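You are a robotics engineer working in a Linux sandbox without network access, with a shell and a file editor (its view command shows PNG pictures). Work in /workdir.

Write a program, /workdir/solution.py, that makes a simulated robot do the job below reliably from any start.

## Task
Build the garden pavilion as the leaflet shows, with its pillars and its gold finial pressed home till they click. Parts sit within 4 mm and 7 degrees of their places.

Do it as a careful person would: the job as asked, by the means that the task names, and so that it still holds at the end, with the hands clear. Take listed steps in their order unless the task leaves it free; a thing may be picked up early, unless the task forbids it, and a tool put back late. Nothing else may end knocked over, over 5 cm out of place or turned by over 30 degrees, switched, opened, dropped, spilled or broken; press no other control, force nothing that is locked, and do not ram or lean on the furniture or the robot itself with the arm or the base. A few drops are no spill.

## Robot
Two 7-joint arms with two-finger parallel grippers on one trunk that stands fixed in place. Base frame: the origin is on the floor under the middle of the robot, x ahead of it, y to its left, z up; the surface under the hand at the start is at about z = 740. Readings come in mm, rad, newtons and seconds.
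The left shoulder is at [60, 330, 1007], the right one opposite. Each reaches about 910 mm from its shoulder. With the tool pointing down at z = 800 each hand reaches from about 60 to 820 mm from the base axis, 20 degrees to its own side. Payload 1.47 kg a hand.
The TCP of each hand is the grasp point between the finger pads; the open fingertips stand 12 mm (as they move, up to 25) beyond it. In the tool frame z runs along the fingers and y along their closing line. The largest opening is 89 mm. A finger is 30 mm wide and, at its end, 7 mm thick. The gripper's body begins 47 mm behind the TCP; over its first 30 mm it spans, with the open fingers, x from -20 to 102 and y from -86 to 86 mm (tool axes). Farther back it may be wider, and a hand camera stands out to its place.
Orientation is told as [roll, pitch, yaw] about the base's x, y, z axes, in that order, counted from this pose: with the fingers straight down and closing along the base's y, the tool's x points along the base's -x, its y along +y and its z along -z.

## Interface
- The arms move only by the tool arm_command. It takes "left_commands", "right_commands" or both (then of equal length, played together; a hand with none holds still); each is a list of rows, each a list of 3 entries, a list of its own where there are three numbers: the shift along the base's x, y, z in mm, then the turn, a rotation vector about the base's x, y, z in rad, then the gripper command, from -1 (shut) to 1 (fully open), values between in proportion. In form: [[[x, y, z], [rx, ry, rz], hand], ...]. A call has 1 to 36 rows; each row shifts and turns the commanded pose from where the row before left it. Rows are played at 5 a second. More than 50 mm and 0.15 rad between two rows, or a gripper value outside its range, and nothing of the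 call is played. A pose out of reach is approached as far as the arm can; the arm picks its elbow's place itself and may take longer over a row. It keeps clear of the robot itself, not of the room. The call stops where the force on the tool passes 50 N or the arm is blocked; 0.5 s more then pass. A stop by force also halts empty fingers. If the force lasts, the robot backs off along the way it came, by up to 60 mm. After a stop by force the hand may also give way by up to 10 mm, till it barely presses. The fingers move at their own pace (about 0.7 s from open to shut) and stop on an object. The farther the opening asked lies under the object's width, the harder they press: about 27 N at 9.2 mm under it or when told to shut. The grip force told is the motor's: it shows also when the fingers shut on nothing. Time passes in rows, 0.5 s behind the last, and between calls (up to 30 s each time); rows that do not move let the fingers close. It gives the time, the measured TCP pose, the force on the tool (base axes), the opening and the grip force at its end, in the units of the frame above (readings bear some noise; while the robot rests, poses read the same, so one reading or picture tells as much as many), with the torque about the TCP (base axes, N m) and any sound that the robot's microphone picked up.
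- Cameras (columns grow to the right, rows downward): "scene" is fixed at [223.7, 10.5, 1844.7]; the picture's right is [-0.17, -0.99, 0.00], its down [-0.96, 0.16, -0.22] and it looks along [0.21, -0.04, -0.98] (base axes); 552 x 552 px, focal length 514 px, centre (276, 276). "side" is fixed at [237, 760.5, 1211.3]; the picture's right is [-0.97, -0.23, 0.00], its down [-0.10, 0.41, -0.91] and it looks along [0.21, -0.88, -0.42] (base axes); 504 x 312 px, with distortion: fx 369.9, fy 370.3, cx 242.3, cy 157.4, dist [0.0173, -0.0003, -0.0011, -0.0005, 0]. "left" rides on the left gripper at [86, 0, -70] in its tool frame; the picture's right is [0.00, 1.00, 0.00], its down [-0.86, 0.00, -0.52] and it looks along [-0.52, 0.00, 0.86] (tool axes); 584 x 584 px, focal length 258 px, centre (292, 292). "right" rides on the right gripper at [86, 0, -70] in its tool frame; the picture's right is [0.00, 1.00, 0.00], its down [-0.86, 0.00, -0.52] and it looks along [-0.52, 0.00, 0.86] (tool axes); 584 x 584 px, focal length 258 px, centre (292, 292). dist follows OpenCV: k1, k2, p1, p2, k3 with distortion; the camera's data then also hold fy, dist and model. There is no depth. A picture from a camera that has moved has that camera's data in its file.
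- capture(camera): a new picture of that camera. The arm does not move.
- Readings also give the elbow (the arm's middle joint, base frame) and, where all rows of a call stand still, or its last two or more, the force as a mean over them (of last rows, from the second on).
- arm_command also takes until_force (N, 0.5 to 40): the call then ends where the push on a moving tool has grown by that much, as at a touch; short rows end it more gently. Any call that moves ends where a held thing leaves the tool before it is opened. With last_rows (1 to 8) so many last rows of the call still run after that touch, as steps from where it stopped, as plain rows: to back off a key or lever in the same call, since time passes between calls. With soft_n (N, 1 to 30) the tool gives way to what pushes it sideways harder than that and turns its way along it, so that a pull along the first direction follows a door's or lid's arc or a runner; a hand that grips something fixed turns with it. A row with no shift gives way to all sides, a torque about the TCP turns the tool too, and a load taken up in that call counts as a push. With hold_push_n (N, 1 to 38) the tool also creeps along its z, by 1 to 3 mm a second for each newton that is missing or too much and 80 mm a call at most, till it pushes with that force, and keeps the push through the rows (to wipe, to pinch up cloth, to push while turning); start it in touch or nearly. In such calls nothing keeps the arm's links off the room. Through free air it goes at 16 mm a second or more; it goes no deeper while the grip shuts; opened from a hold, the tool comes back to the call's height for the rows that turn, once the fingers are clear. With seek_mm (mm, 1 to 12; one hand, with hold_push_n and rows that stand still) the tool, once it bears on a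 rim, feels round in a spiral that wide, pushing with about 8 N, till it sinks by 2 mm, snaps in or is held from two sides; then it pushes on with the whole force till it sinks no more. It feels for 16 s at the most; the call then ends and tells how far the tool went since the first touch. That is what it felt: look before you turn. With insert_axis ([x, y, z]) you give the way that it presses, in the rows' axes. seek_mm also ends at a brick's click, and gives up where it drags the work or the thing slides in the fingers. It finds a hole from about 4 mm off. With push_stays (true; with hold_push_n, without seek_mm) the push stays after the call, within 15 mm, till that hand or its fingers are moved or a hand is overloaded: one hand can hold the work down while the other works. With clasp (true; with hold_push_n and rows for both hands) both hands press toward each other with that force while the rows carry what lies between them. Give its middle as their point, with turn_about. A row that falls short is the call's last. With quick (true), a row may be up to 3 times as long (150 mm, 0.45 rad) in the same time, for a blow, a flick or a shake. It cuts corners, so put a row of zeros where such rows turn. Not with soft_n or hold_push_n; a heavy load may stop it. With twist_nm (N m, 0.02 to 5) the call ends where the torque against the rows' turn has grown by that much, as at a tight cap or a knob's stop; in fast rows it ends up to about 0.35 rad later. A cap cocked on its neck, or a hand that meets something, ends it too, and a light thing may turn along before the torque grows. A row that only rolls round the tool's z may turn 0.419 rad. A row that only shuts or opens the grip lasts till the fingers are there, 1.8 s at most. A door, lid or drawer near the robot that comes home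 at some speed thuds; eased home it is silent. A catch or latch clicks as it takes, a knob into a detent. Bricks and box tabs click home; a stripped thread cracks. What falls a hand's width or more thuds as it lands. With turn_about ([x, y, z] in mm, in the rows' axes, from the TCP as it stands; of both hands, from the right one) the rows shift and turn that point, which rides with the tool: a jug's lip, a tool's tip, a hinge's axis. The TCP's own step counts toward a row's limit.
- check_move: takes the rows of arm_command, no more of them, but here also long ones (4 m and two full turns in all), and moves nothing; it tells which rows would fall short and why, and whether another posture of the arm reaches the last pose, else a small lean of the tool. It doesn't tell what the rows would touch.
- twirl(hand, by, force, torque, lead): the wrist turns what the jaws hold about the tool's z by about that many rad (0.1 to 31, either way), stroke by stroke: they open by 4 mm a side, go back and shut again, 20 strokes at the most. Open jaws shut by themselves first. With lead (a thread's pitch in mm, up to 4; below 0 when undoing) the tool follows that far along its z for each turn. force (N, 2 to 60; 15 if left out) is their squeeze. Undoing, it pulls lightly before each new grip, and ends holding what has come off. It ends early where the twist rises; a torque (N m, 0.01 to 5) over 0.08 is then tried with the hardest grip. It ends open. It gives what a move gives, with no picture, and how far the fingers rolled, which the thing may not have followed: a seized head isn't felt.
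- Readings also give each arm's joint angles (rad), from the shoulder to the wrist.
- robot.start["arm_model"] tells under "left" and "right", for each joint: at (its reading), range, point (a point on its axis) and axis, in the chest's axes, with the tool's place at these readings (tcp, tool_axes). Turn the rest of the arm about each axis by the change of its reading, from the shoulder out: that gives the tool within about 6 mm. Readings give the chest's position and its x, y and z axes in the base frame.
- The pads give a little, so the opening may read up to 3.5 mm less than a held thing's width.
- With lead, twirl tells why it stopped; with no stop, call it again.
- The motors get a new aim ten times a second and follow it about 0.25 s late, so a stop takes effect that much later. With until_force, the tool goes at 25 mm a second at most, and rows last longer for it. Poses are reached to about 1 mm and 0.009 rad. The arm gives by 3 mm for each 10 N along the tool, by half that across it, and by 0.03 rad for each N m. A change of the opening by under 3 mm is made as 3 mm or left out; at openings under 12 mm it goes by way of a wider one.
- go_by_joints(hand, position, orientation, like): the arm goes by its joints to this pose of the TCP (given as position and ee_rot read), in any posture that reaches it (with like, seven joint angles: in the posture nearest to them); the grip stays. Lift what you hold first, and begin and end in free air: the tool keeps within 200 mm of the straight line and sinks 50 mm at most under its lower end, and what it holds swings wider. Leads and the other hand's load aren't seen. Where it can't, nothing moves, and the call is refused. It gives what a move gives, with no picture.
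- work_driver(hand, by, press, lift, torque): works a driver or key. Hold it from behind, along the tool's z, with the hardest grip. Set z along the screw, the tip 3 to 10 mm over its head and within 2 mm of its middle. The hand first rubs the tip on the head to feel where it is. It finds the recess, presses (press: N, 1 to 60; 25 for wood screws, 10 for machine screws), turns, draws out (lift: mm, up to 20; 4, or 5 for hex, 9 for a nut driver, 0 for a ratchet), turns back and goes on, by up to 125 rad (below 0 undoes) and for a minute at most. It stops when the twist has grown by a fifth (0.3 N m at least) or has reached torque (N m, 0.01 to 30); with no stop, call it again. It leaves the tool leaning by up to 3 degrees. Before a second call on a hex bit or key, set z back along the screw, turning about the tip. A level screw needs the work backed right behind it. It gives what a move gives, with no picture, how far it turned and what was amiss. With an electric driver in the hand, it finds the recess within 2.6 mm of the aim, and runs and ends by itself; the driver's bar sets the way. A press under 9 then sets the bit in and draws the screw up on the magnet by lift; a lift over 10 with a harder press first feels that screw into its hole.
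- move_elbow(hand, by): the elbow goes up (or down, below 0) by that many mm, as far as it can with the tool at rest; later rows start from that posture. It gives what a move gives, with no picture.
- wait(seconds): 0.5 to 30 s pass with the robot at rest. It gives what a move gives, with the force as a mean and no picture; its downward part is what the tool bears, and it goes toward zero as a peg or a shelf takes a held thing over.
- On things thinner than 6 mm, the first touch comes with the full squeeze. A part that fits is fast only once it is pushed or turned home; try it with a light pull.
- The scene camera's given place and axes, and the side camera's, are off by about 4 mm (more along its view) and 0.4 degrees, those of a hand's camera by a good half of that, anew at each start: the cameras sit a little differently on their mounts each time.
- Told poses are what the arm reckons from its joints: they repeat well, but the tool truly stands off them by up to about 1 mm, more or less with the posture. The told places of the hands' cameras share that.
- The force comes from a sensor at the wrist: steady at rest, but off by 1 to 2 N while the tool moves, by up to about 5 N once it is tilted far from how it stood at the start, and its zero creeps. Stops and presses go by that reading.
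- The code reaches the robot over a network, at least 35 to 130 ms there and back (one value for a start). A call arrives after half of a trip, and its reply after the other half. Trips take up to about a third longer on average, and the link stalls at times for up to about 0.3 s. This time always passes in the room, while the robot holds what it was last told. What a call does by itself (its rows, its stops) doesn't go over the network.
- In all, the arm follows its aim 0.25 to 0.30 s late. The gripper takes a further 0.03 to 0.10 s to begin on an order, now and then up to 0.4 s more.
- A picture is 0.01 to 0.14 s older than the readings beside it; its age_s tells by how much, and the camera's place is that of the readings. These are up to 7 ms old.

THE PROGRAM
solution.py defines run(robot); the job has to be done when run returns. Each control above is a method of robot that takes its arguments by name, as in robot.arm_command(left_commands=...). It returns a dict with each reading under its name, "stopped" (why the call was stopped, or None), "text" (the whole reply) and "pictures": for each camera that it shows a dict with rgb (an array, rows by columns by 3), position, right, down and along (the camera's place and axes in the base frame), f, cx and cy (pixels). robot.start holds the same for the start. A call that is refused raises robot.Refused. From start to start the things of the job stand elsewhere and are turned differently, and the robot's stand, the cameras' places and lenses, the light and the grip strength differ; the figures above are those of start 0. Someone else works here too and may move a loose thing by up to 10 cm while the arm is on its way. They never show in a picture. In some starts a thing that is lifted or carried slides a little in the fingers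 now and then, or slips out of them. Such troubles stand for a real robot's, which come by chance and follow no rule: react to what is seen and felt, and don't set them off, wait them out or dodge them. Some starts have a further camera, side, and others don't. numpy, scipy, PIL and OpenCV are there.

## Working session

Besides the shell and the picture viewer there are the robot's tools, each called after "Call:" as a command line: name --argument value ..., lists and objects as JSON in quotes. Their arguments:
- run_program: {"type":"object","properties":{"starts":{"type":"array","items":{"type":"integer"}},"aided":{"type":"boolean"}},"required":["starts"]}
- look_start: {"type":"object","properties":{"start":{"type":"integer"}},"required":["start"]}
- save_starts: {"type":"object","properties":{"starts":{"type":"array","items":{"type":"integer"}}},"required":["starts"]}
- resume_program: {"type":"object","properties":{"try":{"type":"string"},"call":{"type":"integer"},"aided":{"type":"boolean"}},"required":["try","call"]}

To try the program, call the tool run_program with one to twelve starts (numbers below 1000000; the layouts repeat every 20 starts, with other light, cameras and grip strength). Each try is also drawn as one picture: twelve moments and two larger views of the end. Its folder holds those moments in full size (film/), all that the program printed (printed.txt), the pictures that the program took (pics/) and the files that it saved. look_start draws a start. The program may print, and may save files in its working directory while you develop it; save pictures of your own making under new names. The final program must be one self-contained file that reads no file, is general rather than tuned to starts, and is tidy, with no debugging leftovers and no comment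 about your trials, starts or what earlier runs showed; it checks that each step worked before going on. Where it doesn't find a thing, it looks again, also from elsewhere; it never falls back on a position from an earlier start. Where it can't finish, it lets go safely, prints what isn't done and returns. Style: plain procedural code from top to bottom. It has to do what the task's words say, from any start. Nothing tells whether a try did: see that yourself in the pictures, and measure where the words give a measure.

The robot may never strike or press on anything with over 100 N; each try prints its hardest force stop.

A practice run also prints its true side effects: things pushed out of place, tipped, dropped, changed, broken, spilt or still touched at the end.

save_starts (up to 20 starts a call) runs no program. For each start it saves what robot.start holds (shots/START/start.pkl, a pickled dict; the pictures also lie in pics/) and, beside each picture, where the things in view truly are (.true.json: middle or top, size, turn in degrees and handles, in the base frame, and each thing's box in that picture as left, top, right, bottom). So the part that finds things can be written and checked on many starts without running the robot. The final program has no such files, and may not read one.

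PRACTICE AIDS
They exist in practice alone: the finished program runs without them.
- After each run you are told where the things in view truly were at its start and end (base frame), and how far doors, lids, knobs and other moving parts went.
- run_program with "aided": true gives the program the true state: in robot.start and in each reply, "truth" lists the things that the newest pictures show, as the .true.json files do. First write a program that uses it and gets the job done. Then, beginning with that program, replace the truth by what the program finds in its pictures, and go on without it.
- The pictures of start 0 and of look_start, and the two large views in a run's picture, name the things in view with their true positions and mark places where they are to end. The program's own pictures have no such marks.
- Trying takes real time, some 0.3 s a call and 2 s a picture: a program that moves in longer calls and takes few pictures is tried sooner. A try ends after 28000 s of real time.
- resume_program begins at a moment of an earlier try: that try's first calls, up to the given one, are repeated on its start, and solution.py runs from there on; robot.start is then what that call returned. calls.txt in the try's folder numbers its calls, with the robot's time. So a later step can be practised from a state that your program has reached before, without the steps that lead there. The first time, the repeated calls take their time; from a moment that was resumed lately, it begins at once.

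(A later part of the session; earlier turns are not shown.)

```bash
cd /workdir && wc -l src/*.py && cat src/00_head.py src/10_geometry.py src/20_kit.py
```

```text
   27 src/00_head.py
  179 src/10_geometry.py
  118 src/20_kit.py
  326 src/30_vision.py
  225 src/40_motion.py
  202 src/50_survey.py
  142 src/60_plan.py
  323 src/70_handle.py
  109 src/80_main.py
 1651 total
"""Builds the garden pavilion in the order of its leaflet.

The hand cameras are calibrated on the terrace. Parts are found by their colour and measured by
fitting their edges. Each part is looked at again before it is gripped and once it is in the
fingers, lowered into its place by feel, and checked there. Lengths are in mm, angles in rad.
"""
from itertools import product
from types import SimpleNamespace as Record

import cv2
import numpy as np
from numpy.linalg import inv, norm
from scipy import ndimage
from scipy.optimize import least_squares
from scipy.spatial.transform import Rotation

PI = np.pi
DEG = PI / 180
UP = np.array([0.0, 0.0, 1.0])

job = Record()  # the robot, its hands, the parts found so far and the height of the bench


class Trouble(Exception):
    """A step did not work."""


# ---------------------------------------------------------------- geometry


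def frame(p=(0, 0, 0), turn=(0, 0, 0)):
    """A 4 x 4 pose from a position and a rotation vector."""
    T = np.eye(4)
    T[:3, :3] = cv2.Rodrigues(np.array(turn, float))[0]
    T[:3, 3] = p
    return T


def yawed(angle, p=(0, 0, 0)):
    return frame(p, (0, 0, angle))


def apply(T, points):
    return np.asarray(points, float) @ T[:3, :3].T + T[:3, 3]


def placed(T, p):
    U = T.copy()
    U[:3, 3] = p
    return U


def shifted(T, by):
    return placed(T, T[:3, 3] + by)


def raised(T, by):
    return shifted(T, (0, 0, by))


def turn_between(A, B):
    """The rotation vector, in base axes, that takes pose A's axes to pose B's."""
    return Rotation.from_matrix(B[:3, :3] @ A[:3, :3].T).as_rotvec()


def heading(v):
    return np.arctan2(v[1], v[0])


def bearing(angle):
    return np.array([np.cos(angle), np.sin(angle), 0.0])


def lean(T):
    """The angle between a pose's z axis and the vertical."""
    return np.arccos(np.clip(T[2, 2], -1, 1))


def levelled(T, about=(0, 0, 0)):
    """The pose set upright about one of its points."""
    return yawed(heading(T[:3, 0]), apply(T, about)) @ frame(np.negative(about))


def ramp(x, zero, one):
    return np.clip((x - zero) / (one - zero), 0, 1)


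def wrap(angle, period=2 * PI):
    return (angle + period / 2) % period - period / 2


def box(x, y, z):
    """A box from its (low, high) ranges; a single number stands for a range about zero."""
    ends = np.array([(-r, r) if np.isscalar(r) else r for r in (x, y, z)], float)
    return dict(form="box", mid=ends.mean(1), half=np.abs(ends[:, 1] - ends[:, 0]) / 2)


def rod(radius, z, x=0, y=0, foot=None):
    """An upright cylinder; with another radius at its foot, a cone."""
    return dict(box((x - radius, x + radius), (y - radius, y + radius), z), form="rod", foot=foot or radius)


def ring(radius, z, x=0, y=0):
    """A level circle on a surface, such as the mouth of a hole."""
    return dict(rod(radius, (z, z), x, y), form="ring")


def walls(inner, outer, z):
    """The four boxes of a square tube."""
    spans = [(inner, outer), (-outer, -inner)]
    return [box(outer, span, z) for span in spans] + [box(span, outer, z) for span in spans]


def cord(radius, points):
    """A thin round rib through the points."""
    return dict(form="cord", radius=radius, points=np.asarray(points, float))


def outline(shape, eye):
    """Points and tangents along the edges of a shape as seen from the eye."""
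    if shape["form"] == "cord":
        along = np.gradient(shape["points"], axis=0)
        across = np.cross(along, eye - shape["points"])
        across *= shape["radius"] / norm(across, axis=1)[:, None]
        return np.vstack([shape["points"] + across, shape["points"] - across]), np.vstack([along, along])
    mid, half = shape["mid"], shape["half"]
    points, tangents, lines = [], [], []
    if shape["form"] == "box":
        for axis, a, b in product(range(3), (-1, 1), (-1, 1)):
            lines.append([mid + np.roll([end, a, b], axis) * half for end in (-1, 1)])
    else:
        ends = [(mid + half[2] * UP, half[0]), (mid - half[2] * UP, shape["foot"])]
        a = np.linspace(0, 2 * PI, int(20 + 2.5 * half[0]), endpoint=False)
        for centre, radius in ends[:2 if half[2] else 1]:
            points.append(centre + radius * np.c_[np.cos(a), np.sin(a), 0 * a])
            tangents.append(np.c_[-np.sin(a), np.cos(a), 0 * a])
        if half[2]:
            to_eye = eye - ends[0][0]
            grazing = (half[0] + (half[0] - shape["foot"]) * to_eye[2] / (2 * half[2])) / (norm(to_eye[:2]) + 1e-9)
            for side in (-1, 1) if abs(grazing) < 0.9 else ():
                out = bearing(heading(to_eye) + side * np.arccos(grazing))
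                lines.append([centre + radius * out for centre, radius in ends])
    for start, end in lines:
        n = int(min(norm(end - start) * max(0.35, 110 / norm(eye - (start + end) / 2)), 24))
        points.append(start + np.outer((np.arange(n) + 0.5) / max(n, 1), end - start))
        tangents.append(np.tile(end - start, (n, 1)))
    return np.vstack(points), np.vstack(tangents)


def solid(shapes):
    """The boxes and cylinders that fill the shapes; a cone becomes a pile of discs."""
    solids = []
    for shape in shapes:
        if shape["form"] == "rod" and abs(shape["foot"] - shape["half"][0]) > 0.01:
            z = shape["mid"][2] + np.linspace(-1, 1, 5) * shape["half"][2]
            r = np.linspace(shape["foot"], shape["half"][0], 5)
            solids += [rod(min(r[i:i + 2]), z[i:i + 2]) for i in range(4)]
        elif shape["form"] in ("box", "rod"):
            solids.append(shape)
    return solids


def hidden_by(shapes, points, eye, grow):
    """Which points lie in or behind the shapes, each grown by so many mm."""
    hidden = np.zeros(len(points), bool)
    points = points.T.copy()
    rays = eye[:, None] - points
    rays[np.abs(rays) < 1e-9] = 1e-9
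    for shape in shapes:
        rel, half = points - shape["mid"][:, None], shape["half"][:, None] + grow
        a, b = (-half - rel) / rays, (half - rel) / rays
        enter, leave = np.minimum(a, b), np.maximum(a, b)
        if shape["form"] == "rod":
            flat = (rays[:2] ** 2).sum(0)
            nearest = -(rel[:2] * rays[:2]).sum(0) / flat
            chord = nearest ** 2 - ((rel[:2] ** 2).sum(0) - half[0] ** 2) / flat
            chord = np.sign(chord) * np.sqrt(np.abs(chord))
            enter[:2], leave[:2] = nearest - chord, nearest + chord
        hidden |= np.maximum(enter.max(0), 0) < np.minimum(leave.min(0), 1)
    return hidden


def gap_to(shapes, points):
    """How far each point lies outside the shapes; below zero inside."""
    best, points = np.full(len(points), np.inf), points.T.copy()
    for shape in shapes:
        rel = np.abs(points - shape["mid"][:, None])
        out = rel - shape["half"][:, None]
        if shape["form"] == "rod":
            out = np.array([norm(rel[:2], axis=0) - shape["half"][0], out[2]])
        best = np.minimum(best, norm(np.maximum(out, 0), axis=0) + np.minimum(out.max(0), 0))
    return best


def skin(shapes, step):
    """Points spread over the surfaces of the shapes."""
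    points = []
    for shape in shapes:
        grid = np.stack(np.meshgrid(*[np.linspace(-1, 1, int(2 * h / step) + 2) for h in shape["half"]]), -1)
        grid = grid[np.abs(grid).max(-1) == 1]
        if shape["form"] == "rod":
            grid[:, :2] *= (np.abs(grid[:, :2]).max(1) / (norm(grid[:, :2], axis=1) + 1e-9))[:, None]
        points.append(shape["mid"] + grid * shape["half"])
    return np.vstack(points)


# ---------------------------------------------------------------- the kit and the gripper

TRAY = 6  # height of a tray's floor
DECK = 24  # height of the terrace's floor
BAY = 50  # pillars and grooves stand this far from the terrace's middle; its steps face its -x
SIDES = (1, -1)
CORNERS = list(product(SIDES, SIDES))


def grip(width, height, depth, span=0, turn=(0, 0, 0)):
    """A way to hold a part. The fingers close on this width at this height, along its y unless they are turned.

    Their tips reach so deep beyond that point, and the point may move by the span along the part's x.
    """
    return Record(width=width, height=height, depth=depth, span=span, turn=turn)


def kind(colour, edges, folds, grips=(), gates=(), bulk=(), paint=None, rests=(), slack=0, flips=False):
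    """Describes a kind of part, upright in its own frame.

    edges are the shapes that show in a picture, bulk is what else it fills, and paint lists the
    shapes that bear its colour. It looks the same folds times in a turn (0: round), and also upside
    down if it flips. It is built in with the first of the grips; the others serve to set it up again.
    gates are the heights above its place at which it has to thread in, each with the play along and
    across the fingers. rests are the turns about its x, in degrees, that lay it down in other ways;
    let go within the slack of a rest, it settles there.
    """
    solids = solid(edges) + list(bulk)
    points = skin(solids, 5)
    painted = solid(paint or edges)
    inside = skin([dict(s, half=np.maximum(s["half"] - 1.5, 0.1)) for s in painted], 3)
    around = skin([dict(s, half=s["half"] + 5) for s in solids], 4)
    around = around[(gap_to(solids, around) > 4) & (gap_to(painted, around) < 10)]
    pick = np.random.default_rng(0).permutation
    return Record(colour=colour, edges=edges, solids=solids, points=points, inside=pick(inside)[:100],
                  around=pick(around)[:1000], middle=(points.min(0) + points.max(0)) / 2,
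                  radius=norm(np.ptp(points, axis=0)) / 2, folds=folds, flips=flips, grips=grips, gates=gates,
                  rests=np.array([0, *rests]) * DEG, slack=slack * DEG)


def ridges(inner, outer, heights):
    """The four gold ribs that run down a roof's diagonals."""
    u = np.linspace(0, 1, 14)
    r = inner + (outer - inner) * u
    z = np.polyval(np.polyfit(np.linspace(0, 1, 4), heights, 3), u)
    return [cord(1.1, np.c_[a * r, b * r, z]) for a, b in CORNERS]


def beam(colour, gate):
    return kind(colour, [box(67.7, 6.92, (-0.2, 11))] + [ring(3.4, z, s * BAY) for s in SIDES for z in (0, 11)],
                folds=2, flips=True, gates=[(gate, 0.8, 0.8)], rests=[90], slack=45,
                grips=[grip(14, 7, 4.7, 8), grip(14, 7, 4.7, 62), grip(11, 5.4, -1.8, 35, (PI / 2, 0, 0))])


LARGE_SLOPES = [box(82, 82, (19, 23)), box(62, 62, (23, 28)), box(48, 48, (28, 34)), box(37, 37, (34, 41)),
                box(27, 27, (41, 49.5))]
SMALL_SLOPES = [box(56, 56, (9, 14)), box(40, 40, (14, 19)), box(29, 29, (19, 24)), box(20, 20, (24, 30)),
                box(12, 12, (30, 38))]
KIT = {
    "terrace": kind("grey", [box(73.9, 73.9, (7.4, DECK)), box(81.85, 81.85, (0, 7.4)), rod(2.5, (DECK, 31))]
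                    + [ring(4.8, DECK, a * BAY, b * BAY) for a, b in CORNERS]
                    + [box(29.8, (a * BAY + b * 3, a * BAY + b * 5.75), (DECK, 29.8)) for a, b in CORNERS]
                    + [box((BAY + s * 3, BAY + s * 5.75), 29.8, (DECK, 29.8)) for s in SIDES],
                    folds=1, bulk=[box((-106, -74), 30, (0, 8)), box((-96, -74), 30, (8, 16)),
                                   box((-86, -74), 30, (16, 22))],
                    paint=walls(70, 82, (0, 3)) + [box((-106, -82), 30, (0, 3))]),
    "table": kind("grey", [rod(16.8, (18.9, 27.8)), rod(7, (0, 18.9), foot=8.85)], folds=0,
                  grips=[grip(34, 22, 14)], gates=[(7, 0.7, 0.7)], rests=[67.5, 90, 180], slack=15),
    "pillar": kind("red", [rod(7.42, (0, 85.2)), rod(2.7, (85.2, 115.5)), rod(1.8, (115.5, 118.4), foot=2.7),
                           rod(4.1, (-11.8, 0))], folds=0, grips=[grip(15, 74, 14), grip(15, 45, 5), grip(15, 15, 5)],
                   gates=[(12, 0.6, 0.6)], paint=[rod(7.4, (0, 85))], rests=[90]),
    "railing": kind("red", [box(41.4, 2.45, (0.3, 33.9))], folds=2, flips=True,
                    grips=[grip(5, 28, 11, 8), grip(83, 26, 8, turn=(0, 0, PI / 2)),
                           grip(34, 17, 1.2, 25, (PI / 2, 0, 0))],
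                    gates=[(85, 0.9, 9), (6, 9, 0.4)], rests=[90],
                    paint=[box(41.4, 2.3, (29.5, 34)), box(41.4, 2.3, (0, 4.5))]
                    + [box((s * 37, s * 41.4), 2.3, (0, 34)) for s in SIDES]),
    "capital": kind("gold", [rod(11, (3, 12)), rod(8.5, (0, 3)), ring(3.05, 12), ring(3.05, 0)], folds=0,
                    grips=[grip(21, 9, 6.5)], gates=[(33, 0.7, 0.7)], rests=[90, 180], slack=22.5),
    "blue beam": beam("blue", 21),
    "green beam": beam("green", 10),
    "large roof": kind("teal", [box(19.75, 19.75, (50.4, 64.7))] + ridges(29, 79, (47.9, 36.9, 30.1, 33.5)), folds=4,
                       grips=[grip(40, 59, 7)], gates=[(19, 0.7, 0.7)], paint=walls(72, 81, (23, 27)),
                       bulk=LARGE_SLOPES + [box(42.3, 42.3, (0, 19))]),
    "window storey": kind("red", walls(20.7, 25, (0, 30)), folds=4, flips=True,
                          grips=[grip(50, 18, 13)], gates=[(15, 0.7, 0.7)], rests=[90], slack=30),
    "small roof": kind("teal", [rod(9, (41, 53)), rod(2.3, (53, 60))] + ridges(13, 53, (37.8, 27, 20, 20)), folds=4,
                       grips=[grip(18, 49, 6.5)], gates=[(9, 0.7, 0.7)], paint=walls(47, 55, (13, 17)),
                       bulk=SMALL_SLOPES + [box(20, 20, (0, 9))]),
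    "finial": kind("gold", [rod(9.45, (0, 11.8), foot=9), rod(4.4, (11.8, 17.5), foot=9.45),
                            rod(0.8, (21.8, 31), foot=6.4)], folds=0, grips=[grip(19, 9, 6.5)], gates=[(7, 0.6, 0.6)],
                   bulk=[rod(4.4, (17.5, 21.8))], rests=[90], slack=22.5),
}
SHOULDERS = {"pillar": (8.5, 85), "finial": (14.5, 14)}  # parts that click: the opening and height to press them at

WIDEST = 88.9
DOWN = frame(turn=(0, PI, 0))  # the tool's axes at zero roll, pitch and yaw
MOUNT = frame((85.8, 0, -70.2), (0, -0.5439, 0)) @ yawed(PI / 2)  # the camera's nominal pose on the tool
PALM = [box(23, 54, (-80, -47)), box(32, 54, (-120, -80)), box(38, 50, (-150, -120)), rod(48, (-290, -150)),
        box((-60, -30), 18, (-122, -83)), box((30, 55), 7, (-128, -98)), box((55, 75), 7, (-112, -85))]
CAMERA_BODY = box((69, 104), 15, (-103, -66))


def fingertip(opening):
    """How far beyond the TCP the fingers end; they swing on an arc."""
    return np.sqrt(54.7 ** 2 - (35 - (WIDEST - opening) / 2) ** 2) - 30


def fingers(opening):
    tip, half = fingertip(opening), opening / 2
    return [shape for s in SIDES for shape in (
        box(16, (s * half, s * (half + 7)), (tip - 42, tip - 2.5)),
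        box(13.5, (s * half, s * (half + 7)), (tip - 3, tip)),
        box(9, (s * half, s * (half + 12)), (tip - 42, tip - 7.5)),
        box(14, (s * (half + 2), s * (half + 22)), (tip - 60, tip - 42)),
        box(13, (s * (half / 2 + 6), s * (half + 48)), (-85, tip - 58)))]
```

```bash
cd /workdir && cat src/30_vision.py
```

```text
# ---------------------------------------------------------------- pictures


def project(view, points):
    """Pixels of points in the base frame; those behind the camera land far outside the picture."""
    local = apply(inv(view.camera), points)
    return local[..., :2] / np.maximum(local[..., 2:], 1e-3) * view.f + view.centre


def sample(image, pixels, method=cv2.INTER_LINEAR):
    pixels = np.clip(pixels, -9, 9999).astype(np.float32)
    return cv2.remap(image, pixels[..., 0], pixels[..., 1], method)


def colour_map(view, colour):
    """For each pixel, from 0 to 1, how well it has the colour; "even" stands for any colour without edges."""
    if colour not in view.maps:
        rgb = (cv2.GaussianBlur(view.rgb.astype(np.float32), (0, 0), 0.6) + 4) / (view.hand.grey + 4)
        rg, gb, tone = np.log(rgb[..., 0] / rgb[..., 1]), np.log(rgb[..., 1] / rgb[..., 2]), np.log(rgb.sum(2))
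        view.maps = {name: value.astype(np.float32) for name, value in dict(
            grey=ramp(np.hypot(rg, gb), 0.2, 0.12) * ramp(rgb[..., 1], 0.25, 0.4),
            gold=ramp(gb - 1.7 * rg, 0.06, 0.2) * ramp(rg, 0, 0.08),
            red=ramp(rg - gb, 0.03, 0.25) * ramp(rg, 0.15, 0.3),
            green=ramp(rg, -0.08, -0.2) * ramp(gb + 0.5 * rg, 0, 0.06),
            teal=ramp(rg, -0.05, -0.15) * ramp(gb + 0.5 * rg, 0.1, 0.03) * ramp(gb, -0.15, -0.05),
            blue=ramp(gb, -0.1, -0.25),
            even=ramp(ndimage.gaussian_gradient_magnitude(tone, 1), 0.2, 0)).items()}
    return view.maps[colour]


def in_sight(view, points, own):
    """Which points show in the picture, clear of the hand and of all parts but the own ones."""
    pixels = project(view, points)
    seen = (pixels.min(1) > 6) & (pixels[:, 0] < view.rgb.shape[1] - 7) & (pixels[:, 1] < view.rgb.shape[0] - 7)
    holds_it = any(part is view.load for part in own)
    screens = [(fingers(view.opening) + PALM, view.tool, 0.4 if holds_it else 1.5)]
    eye = view.camera[:3, 3]
    rays = (points - eye) / norm(points - eye, axis=1)[:, None]
    for part in job.parts:
        pose = view.tool @ view.load_pose if part is view.load else part.pose
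        middle = apply(pose, part.kind.middle) - eye
        in_line = middle @ middle - (rays @ middle).max() ** 2 < (part.kind.radius + 6) ** 2
        if in_line and not any(part is other for other in own):
            screens.append((part.kind.solids, pose, 6 if "roof" in part.name else 1))
    for shapes, pose, margin in screens:
        back = inv(pose)
        seen[seen] = ~hidden_by(shapes, apply(back, points[seen]), apply(back, eye), margin)
    return seen


def visible_edges(view, group):
    """Points on the visible edges of a group of (part, pose), their pixels and their normals there."""
    eye = view.camera[:3, 3]
    points, tangents = [], []
    for part, pose in group:
        for shape in part.kind.edges:
            p, t = outline(shape, apply(inv(pose), eye))
            points.append(apply(pose, p))
            tangents.append(t @ pose[:3, :3].T)
    points, tangents = np.vstack(points), np.vstack(tangents)
    seen = in_sight(view, points, [part for part, _ in group])
    for part, pose in group:
        seen[seen] = ~hidden_by(part.kind.solids, apply(inv(pose), points[seen]), apply(inv(pose), eye), -0.05)
    points, tangents = points[seen], tangents[seen]
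    pixels = project(view, points)
    along = project(view, points + 1e-3 * tangents) - pixels
    return points, pixels, along[:, ::-1] * (1, -1) / (norm(along, axis=1)[:, None] + 1e-12)


def edge_profiles(view, pixels, normals, span):
    """Across each edge, in half pixels: the offsets, the slope of the light and its contrast."""
    offsets = np.arange(-span - 1, span + 1.1, 0.5)
    line = pixels[:, None] + offsets[:, None] * normals[:, None]
    along = (normals[:, ::-1] * (1, -1))[:, None]
    light = sum(sample(view.light, line + k * along, cv2.INTER_CUBIC) for k in (-1, 0, 1)) / 3
    tone = np.maximum(light, 0.002) ** 0.45
    return offsets[1:-1], norm(light[:, 2:] - light[:, :-2], axis=2), norm(tone[:, 2:] - tone[:, :-2], axis=2)


def nearest_edges(view, pixels, normals, span):
    """How far along each normal the picture shows an edge, and how plain that is (0 to 1)."""
    offsets, slope, contrast = edge_profiles(view, pixels, normals, span)
    before, here, after, offsets = slope[:, :-2], slope[:, 1:-1], slope[:, 2:], offsets[1:-1]
    peaks = ((here > before) & (here >= after)) * contrast[:, 1:-1]
    best = np.arange(len(pixels)), (np.sqrt(peaks) * np.exp(-(offsets / span) ** 2)).argmax(1)
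    between = (after - before)[best] / np.maximum((2 * here - before - after)[best], 1e-9)
    return offsets[best[1]] + 0.25 * np.clip(between, -1, 1), ramp(peaks[best], 0.012, 0.05)


def edge_motion(view, points, pixels, normals, about):
    """How far each edge moves along its normal with a shift and turn of the points in the frame about."""
    arms = points - about[:3, 3]
    moves = [np.broadcast_to(axis, points.shape) for axis in about[:3, :3].T]
    moves += [np.cross(axis, arms) for axis in about[:3, :3].T]
    return np.array([((project(view, points + 1e-4 * m) - pixels) * normals).sum(1) * 1e4 for m in moves]).T


def robust_step(motion, offsets, weights, so_far, doubt, tolerance):
    """The change of the unknowns that puts most edges where they are seen, held back by the doubt."""
    step = np.zeros(len(doubt))
    for _ in range(6):
        w = weights / (1 + ((offsets - motion @ step) / tolerance) ** 2) ** 2
        step = np.linalg.solve(motion.T @ (motion * w[:, None]) + np.diag(doubt ** -2.0),
                               motion.T @ (w * offsets) - so_far / doubt ** 2)
    return step


def search_step(motion, contrast, so_far, doubt):
    """The change, within the doubt, that brings the most contrast under the edges."""
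    contrast = ndimage.gaussian_filter1d(np.sqrt(np.minimum(contrast, 0.2)), 1.2, axis=1)
    contrast[:, [0, -1]] = contrast.mean(1)[:, None]
    rows, width = np.arange(len(contrast)), contrast.shape[1]
    steps = np.vstack([0 * doubt, job.random.normal(size=(1200, 6)) * doubt - so_far])
    for spread in (0.4, 0.2, 0.1, 0.05, 0):
        columns = np.clip(np.rint(2 * steps @ motion.T) + width // 2, 0, width - 1).astype(int)
        score = contrast[rows, columns].mean(1) - 0.002 * (((steps + so_far) / doubt) ** 2).sum(1)
        best = steps[np.argsort(-score)[:15]]
        steps = np.vstack([best, np.repeat(best, 25, 0) + job.random.normal(size=(375, 6)) * doubt * spread])
    return steps[0]


def fit(group, views, doubt, axes=np.eye(4)):
    """Moves a group of (part, pose) as one onto the edges in the views.

    doubt tells how far the pose may be off along and about the axes. Returns the first part's
    new pose and the share of the edges that were found where they belong (nan if none is in sight).
    """
    doubt = np.array(doubt, float)
    part, pose = group[0]
    about = shifted(axes, apply(pose, part.kind.middle) - axes[:3, 3])
    near = min(norm(view.camera[:3, 3] - about[:3, 3]) / view.f for view in views)
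    wide = int(np.clip(2.5 * (doubt[:3].max() + doubt[3:].max() * part.kind.radius) / near, 3, 24))
    change, share = np.zeros(6), 0.0
    for span in [wide, wide // 2 + 2] * (wide > 3) + [2.5, 2, 2, 2]:
        moved = about @ frame(change[:3], change[3:]) @ inv(about)
        motion, found = [], []
        for view in views:
            points, pixels, normals = visible_edges(view, [(p, moved @ T) for p, T in group])
            if len(points) > 5:
                motion.append(edge_motion(view, points, pixels, normals, moved @ about))
                found.append(edge_profiles(view, pixels, normals, span)[2] if span > 3
                             else np.column_stack(nearest_edges(view, pixels, normals, span)))
        if not found:
            return pose, np.nan
        motion, found = np.vstack(motion), np.vstack(found)
        if span > 3:
            some = job.random.permutation(len(found))[:500]
            change += search_step(motion[some], found[some], change, doubt)
        else:
            offsets, plain = found.T
            step = robust_step(motion, offsets, plain * min(4, 400 / len(plain)), change, doubt, span / 3)
            share = np.mean((np.abs(offsets - motion @ step) < 0.75) * plain)
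            change += step
    result = about @ frame(change[:3], change[3:]) @ inv(about) @ pose
    dev_fit(group, views, doubt, axes, result, share, change)  #DEV
    return result, share


def seen_at(part, pose, view, weight=(1, 1)):
    """The share of a part's edges that the view shows at this pose, weighted for upright and level ones."""
    _, pixels, normals = visible_edges(view, [(part, pose)])
    if len(pixels) < 12:
        return np.nan
    offsets, plain = nearest_edges(view, pixels, normals, 2)
    return np.average((np.abs(offsets) < 0.9) * plain, weights=normals ** 2 @ weight)


def colour_share(part, pose, views):
    """The share of the part's painted surface that shows its colour."""
    points = apply(pose, part.kind.inside)
    values = [sample(colour_map(view, part.kind.colour), project(view, points)[None])[0][in_sight(view, points, [part])]
              for view in views]
    values = np.concatenate(values)
    return values.mean() if len(values) > 5 else 0.0


VOXEL = 2.0


def clear_of_hand(view):
    """A mask of the pixels that the hand leaves free."""
    if view.free is None:
        rows, columns = view.rgb.shape[:2]
        pixels = np.stack(np.meshgrid(np.arange(1.5, columns, 4), np.arange(1.5, rows, 4)), -1)
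        rays = np.c_[(pixels.reshape(-1, 2) - view.centre) / view.f, np.ones(pixels.size // 2)]
        covered = hidden_by(fingers(view.opening) + PALM, apply(MOUNT, 400 * rays), MOUNT[:3, 3], 2)
        view.free = cv2.resize(1 - covered.reshape(pixels.shape[:2]).astype(np.float32), (columns, rows))
    return view.free


def carve(colour, views, corner, size):
    """A grid (z, y, x) that tells how far the views agree that the colour fills each voxel."""
    layers = [np.dstack([colour_map(view, colour) * clear_of_hand(view), clear_of_hand(view)]) for view in views]
    grid = np.zeros(size[::-1], np.float32)
    for k in range(size[2]):
        total = 0
        for view, layer in zip(views, layers):
            back = inv(view.camera)
            lens = np.array([[view.f, 0, view.centre[0]], [0, view.f, view.centre[1]], [0, 0, 1]])
            plane = lens @ np.c_[back[:3, :2] * VOXEL, apply(back, corner + k * VOXEL * UP)]
            total = total + cv2.warpPerspective(layer, plane, tuple(size[:2]),
                                                flags=cv2.INTER_LINEAR | cv2.WARP_INVERSE_MAP)
        grid[k] = (total[..., 0] / np.maximum(total[..., 1], 2)) ** 2
    return grid


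def standing_points(leave_out=None):
    """Points on all known parts but one."""
    points = [apply(part.pose, part.kind.points) for part in job.parts if part is not leave_out]
    return np.vstack(points + [[0, 0, job.bench]])


def cells(points):
    """Where points lie in a height map."""
    return tuple(np.clip(np.rint(points[:, :2] / 8).astype(int) + 150, 0, 299).T)


def height_map(points, floor):
    tops = np.full((300, 300), float(floor))
    np.maximum.at(tops, cells(points), points[:, 2])
    return tops


def best_pose(kind, rest, grid, corner, seeds, ground):
    """The pose near the seeds that fills the grid best, and its score. With no ground to rest on, it may lie askew."""
    lying = frame(turn=(rest, 0, 0)) @ frame(-kind.middle)
    eyes = np.array([(a, b, 3) for a, b in CORNERS]) @ lying[:3, :3] * 1e4
    always_on_it = np.all([hidden_by(kind.solids, kind.around, eye, 0) | hidden_by(kind.solids, kind.around, -eye, 0)
                           for eye in eyes], axis=0)
    inside, around = apply(lying, kind.inside), apply(lying, kind.around[~always_on_it][:120])
    depth = -apply(lying, kind.points)[:, 2].min()
    spread = np.array([kind.radius / 4, kind.radius / 8, 8, 0.3, 0.3, 0.15]) * (ground is None or (1, 1, 0, 0, 0, 1))

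    def filled(points):
        index = ((turns @ points.T + (places - corner)[..., None]) / VOXEL + 0.5).astype(int)
        return grid.take(np.ravel_multi_index(tuple(index.swapaxes(0, 1)[::-1]), grid.shape, mode="clip")).mean(1)

    def scored():
        if ground is not None:
            places[:, 2] = ground[cells(places)] + depth
        return filled(inside) - filled(around)

    turns = Rotation.from_euler("xyz", np.c_[job.random.normal(size=(1200, 2)) * spread[3:5],
                                             job.random.uniform(-PI, PI, 1200)]).as_matrix()
    places = corner + VOXEL * job.random.choice(seeds, 1200) - (turns * job.random.choice(inside, (1200, 1))).sum(2)
    scores = scored()
    for k, kept in enumerate((40, 30, 20, 12, 8, 6, 4, 3, 2, 1)):
        parents = np.repeat(np.argsort(-scores)[:kept], 16)
        noise = job.random.normal(0, spread * 0.75 ** k, (16 * kept, 6)) * job.random.integers(2, size=(16 * kept, 6))
        noise[::16] = 0
        places = places[parents] + (turns[parents] * noise[:, None, :3]).sum(2)
        turns = turns[parents] @ Rotation.from_rotvec(noise[:, 3:]).as_matrix()
        scores = scored()
        best = 16 * np.arange(kept) + scores.reshape(kept, 16).argmax(1)
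        places, turns, scores = places[best], turns[best], scores[best]
    return frame(places[0], Rotation.from_matrix(turns[0]).as_rotvec()) @ lying, scores[0]


def new_part(name, pose):
    return Record(name=name, kind=KIT[name], pose=pose, built=False, strayed=False, share=1.0, bumps=[])


def middle_of(part):
    return apply(part.pose, part.kind.middle)


def guesses(names, views, centre, radius, aloft):
    """Yields, for each unexplained patch of their one colour round the centre, the (part, score) that may be there.

    They stand upright on what is known or, with aloft, lie in any way up to so many mm above the bench.
    """
    def erase(part, margin):
        local = apply(inv(part.pose), corner + VOXEL * full)
        near = np.flatnonzero(norm(local - part.kind.middle, axis=1) < part.kind.radius + margin)
        grid[tuple(full[near[gap_to(part.kind.solids, local[near]) < margin]].T[::-1])] = 0

    colour = KIT[names[0]].colour
    corner = np.array([centre[0] - radius, centre[1] - radius, job.bench - 6])
    ground = height_map(standing_points(), job.bench + 4)
    grid = carve(colour, views, corner, [int(2 * radius / VOXEL)] * 2 + [int(max(aloft, 112) / VOXEL)])
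    full, erased = np.argwhere(grid > 0.5)[:, ::-1], 0
    labels = ndimage.label(ndimage.binary_dilation(grid.max(0) > 0.5, iterations=2))[0][full[:, 1], full[:, 0]]
    for label in np.unique(labels):
        seeds = full[labels == label]
        known, tries = len(job.parts), 0
        while tries < 2 + len(job.parts) - known:
            for part in job.parts[erased:]:
                erase(part, 12 if "roof" in part.name else 7 if part.kind.colour == colour else 3)
            erased, tries = len(job.parts), tries + 1
            seeds = seeds[grid[tuple(seeds.T[::-1])] > 0]
            if len(seeds) < 50:
                break
            tried = [(name, *best_pose(KIT[name], rest, grid, corner, seeds, floor)) for name in names
                     for rest, floor in (product(KIT[name].rests, (ground, None, None)) if aloft else [(0, ground)])]
            best = max(score for _, _, score in tried)
            if best < 0.28:
                break
            yield [(new_part(name, pose), score) for name, pose, score in tried if score > 0.7 * best]


def overlaps(part):
    """Whether a part would be sunk in the bench or in a known part."""
    points = apply(part.pose, part.kind.inside)
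    sunk = [gap_to(other.kind.solids, apply(inv(other.pose), points)) < 1 for other in job.parts]
    return np.mean(sunk + [points[:, 2] < job.bench - 1], axis=1).max() > 0.25


def find(names, views, centre, strayed):
    """Adds to the known parts all others of these kinds that the views show. Strayed ones may lie any way."""
    tilt, aloft = (0.06, standing_points()[:, 2].max() - job.bench + 45) if strayed else (0.015, 0)
    for colour in ("teal", "grey", "blue", "green", "red", "gold"):
        alike = [name for name in names if KIT[name].colour == colour]
        for rivals in guesses(alike, views, centre, 280, aloft) if alike else ():
            checked = []
            for part, score in rivals:
                if not overlaps(part):
                    part.pose, part.share = fit([(part, part.pose)], views, (1.5, 1.5, 3, tilt, tilt, 0.04))
                    part.strayed = strayed
                    witnesses = sum(len(visible_edges(view, [(part, part.pose)])[0]) > 30 for view in views)
                    if part.share > 0.6 and witnesses > 1 and not overlaps(part):
                        checked.append((part.share + score / 2, part))
            if checked:
                job.parts.append(max(checked, key=lambda entry: entry[0])[1])
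                note("found", job.parts[-1].name, job.parts[-1].share, job.parts[-1].pose[:3, 3], round(lean(job.parts[-1].pose) / DEG), "NOTE" * strayed)  #DEV
```

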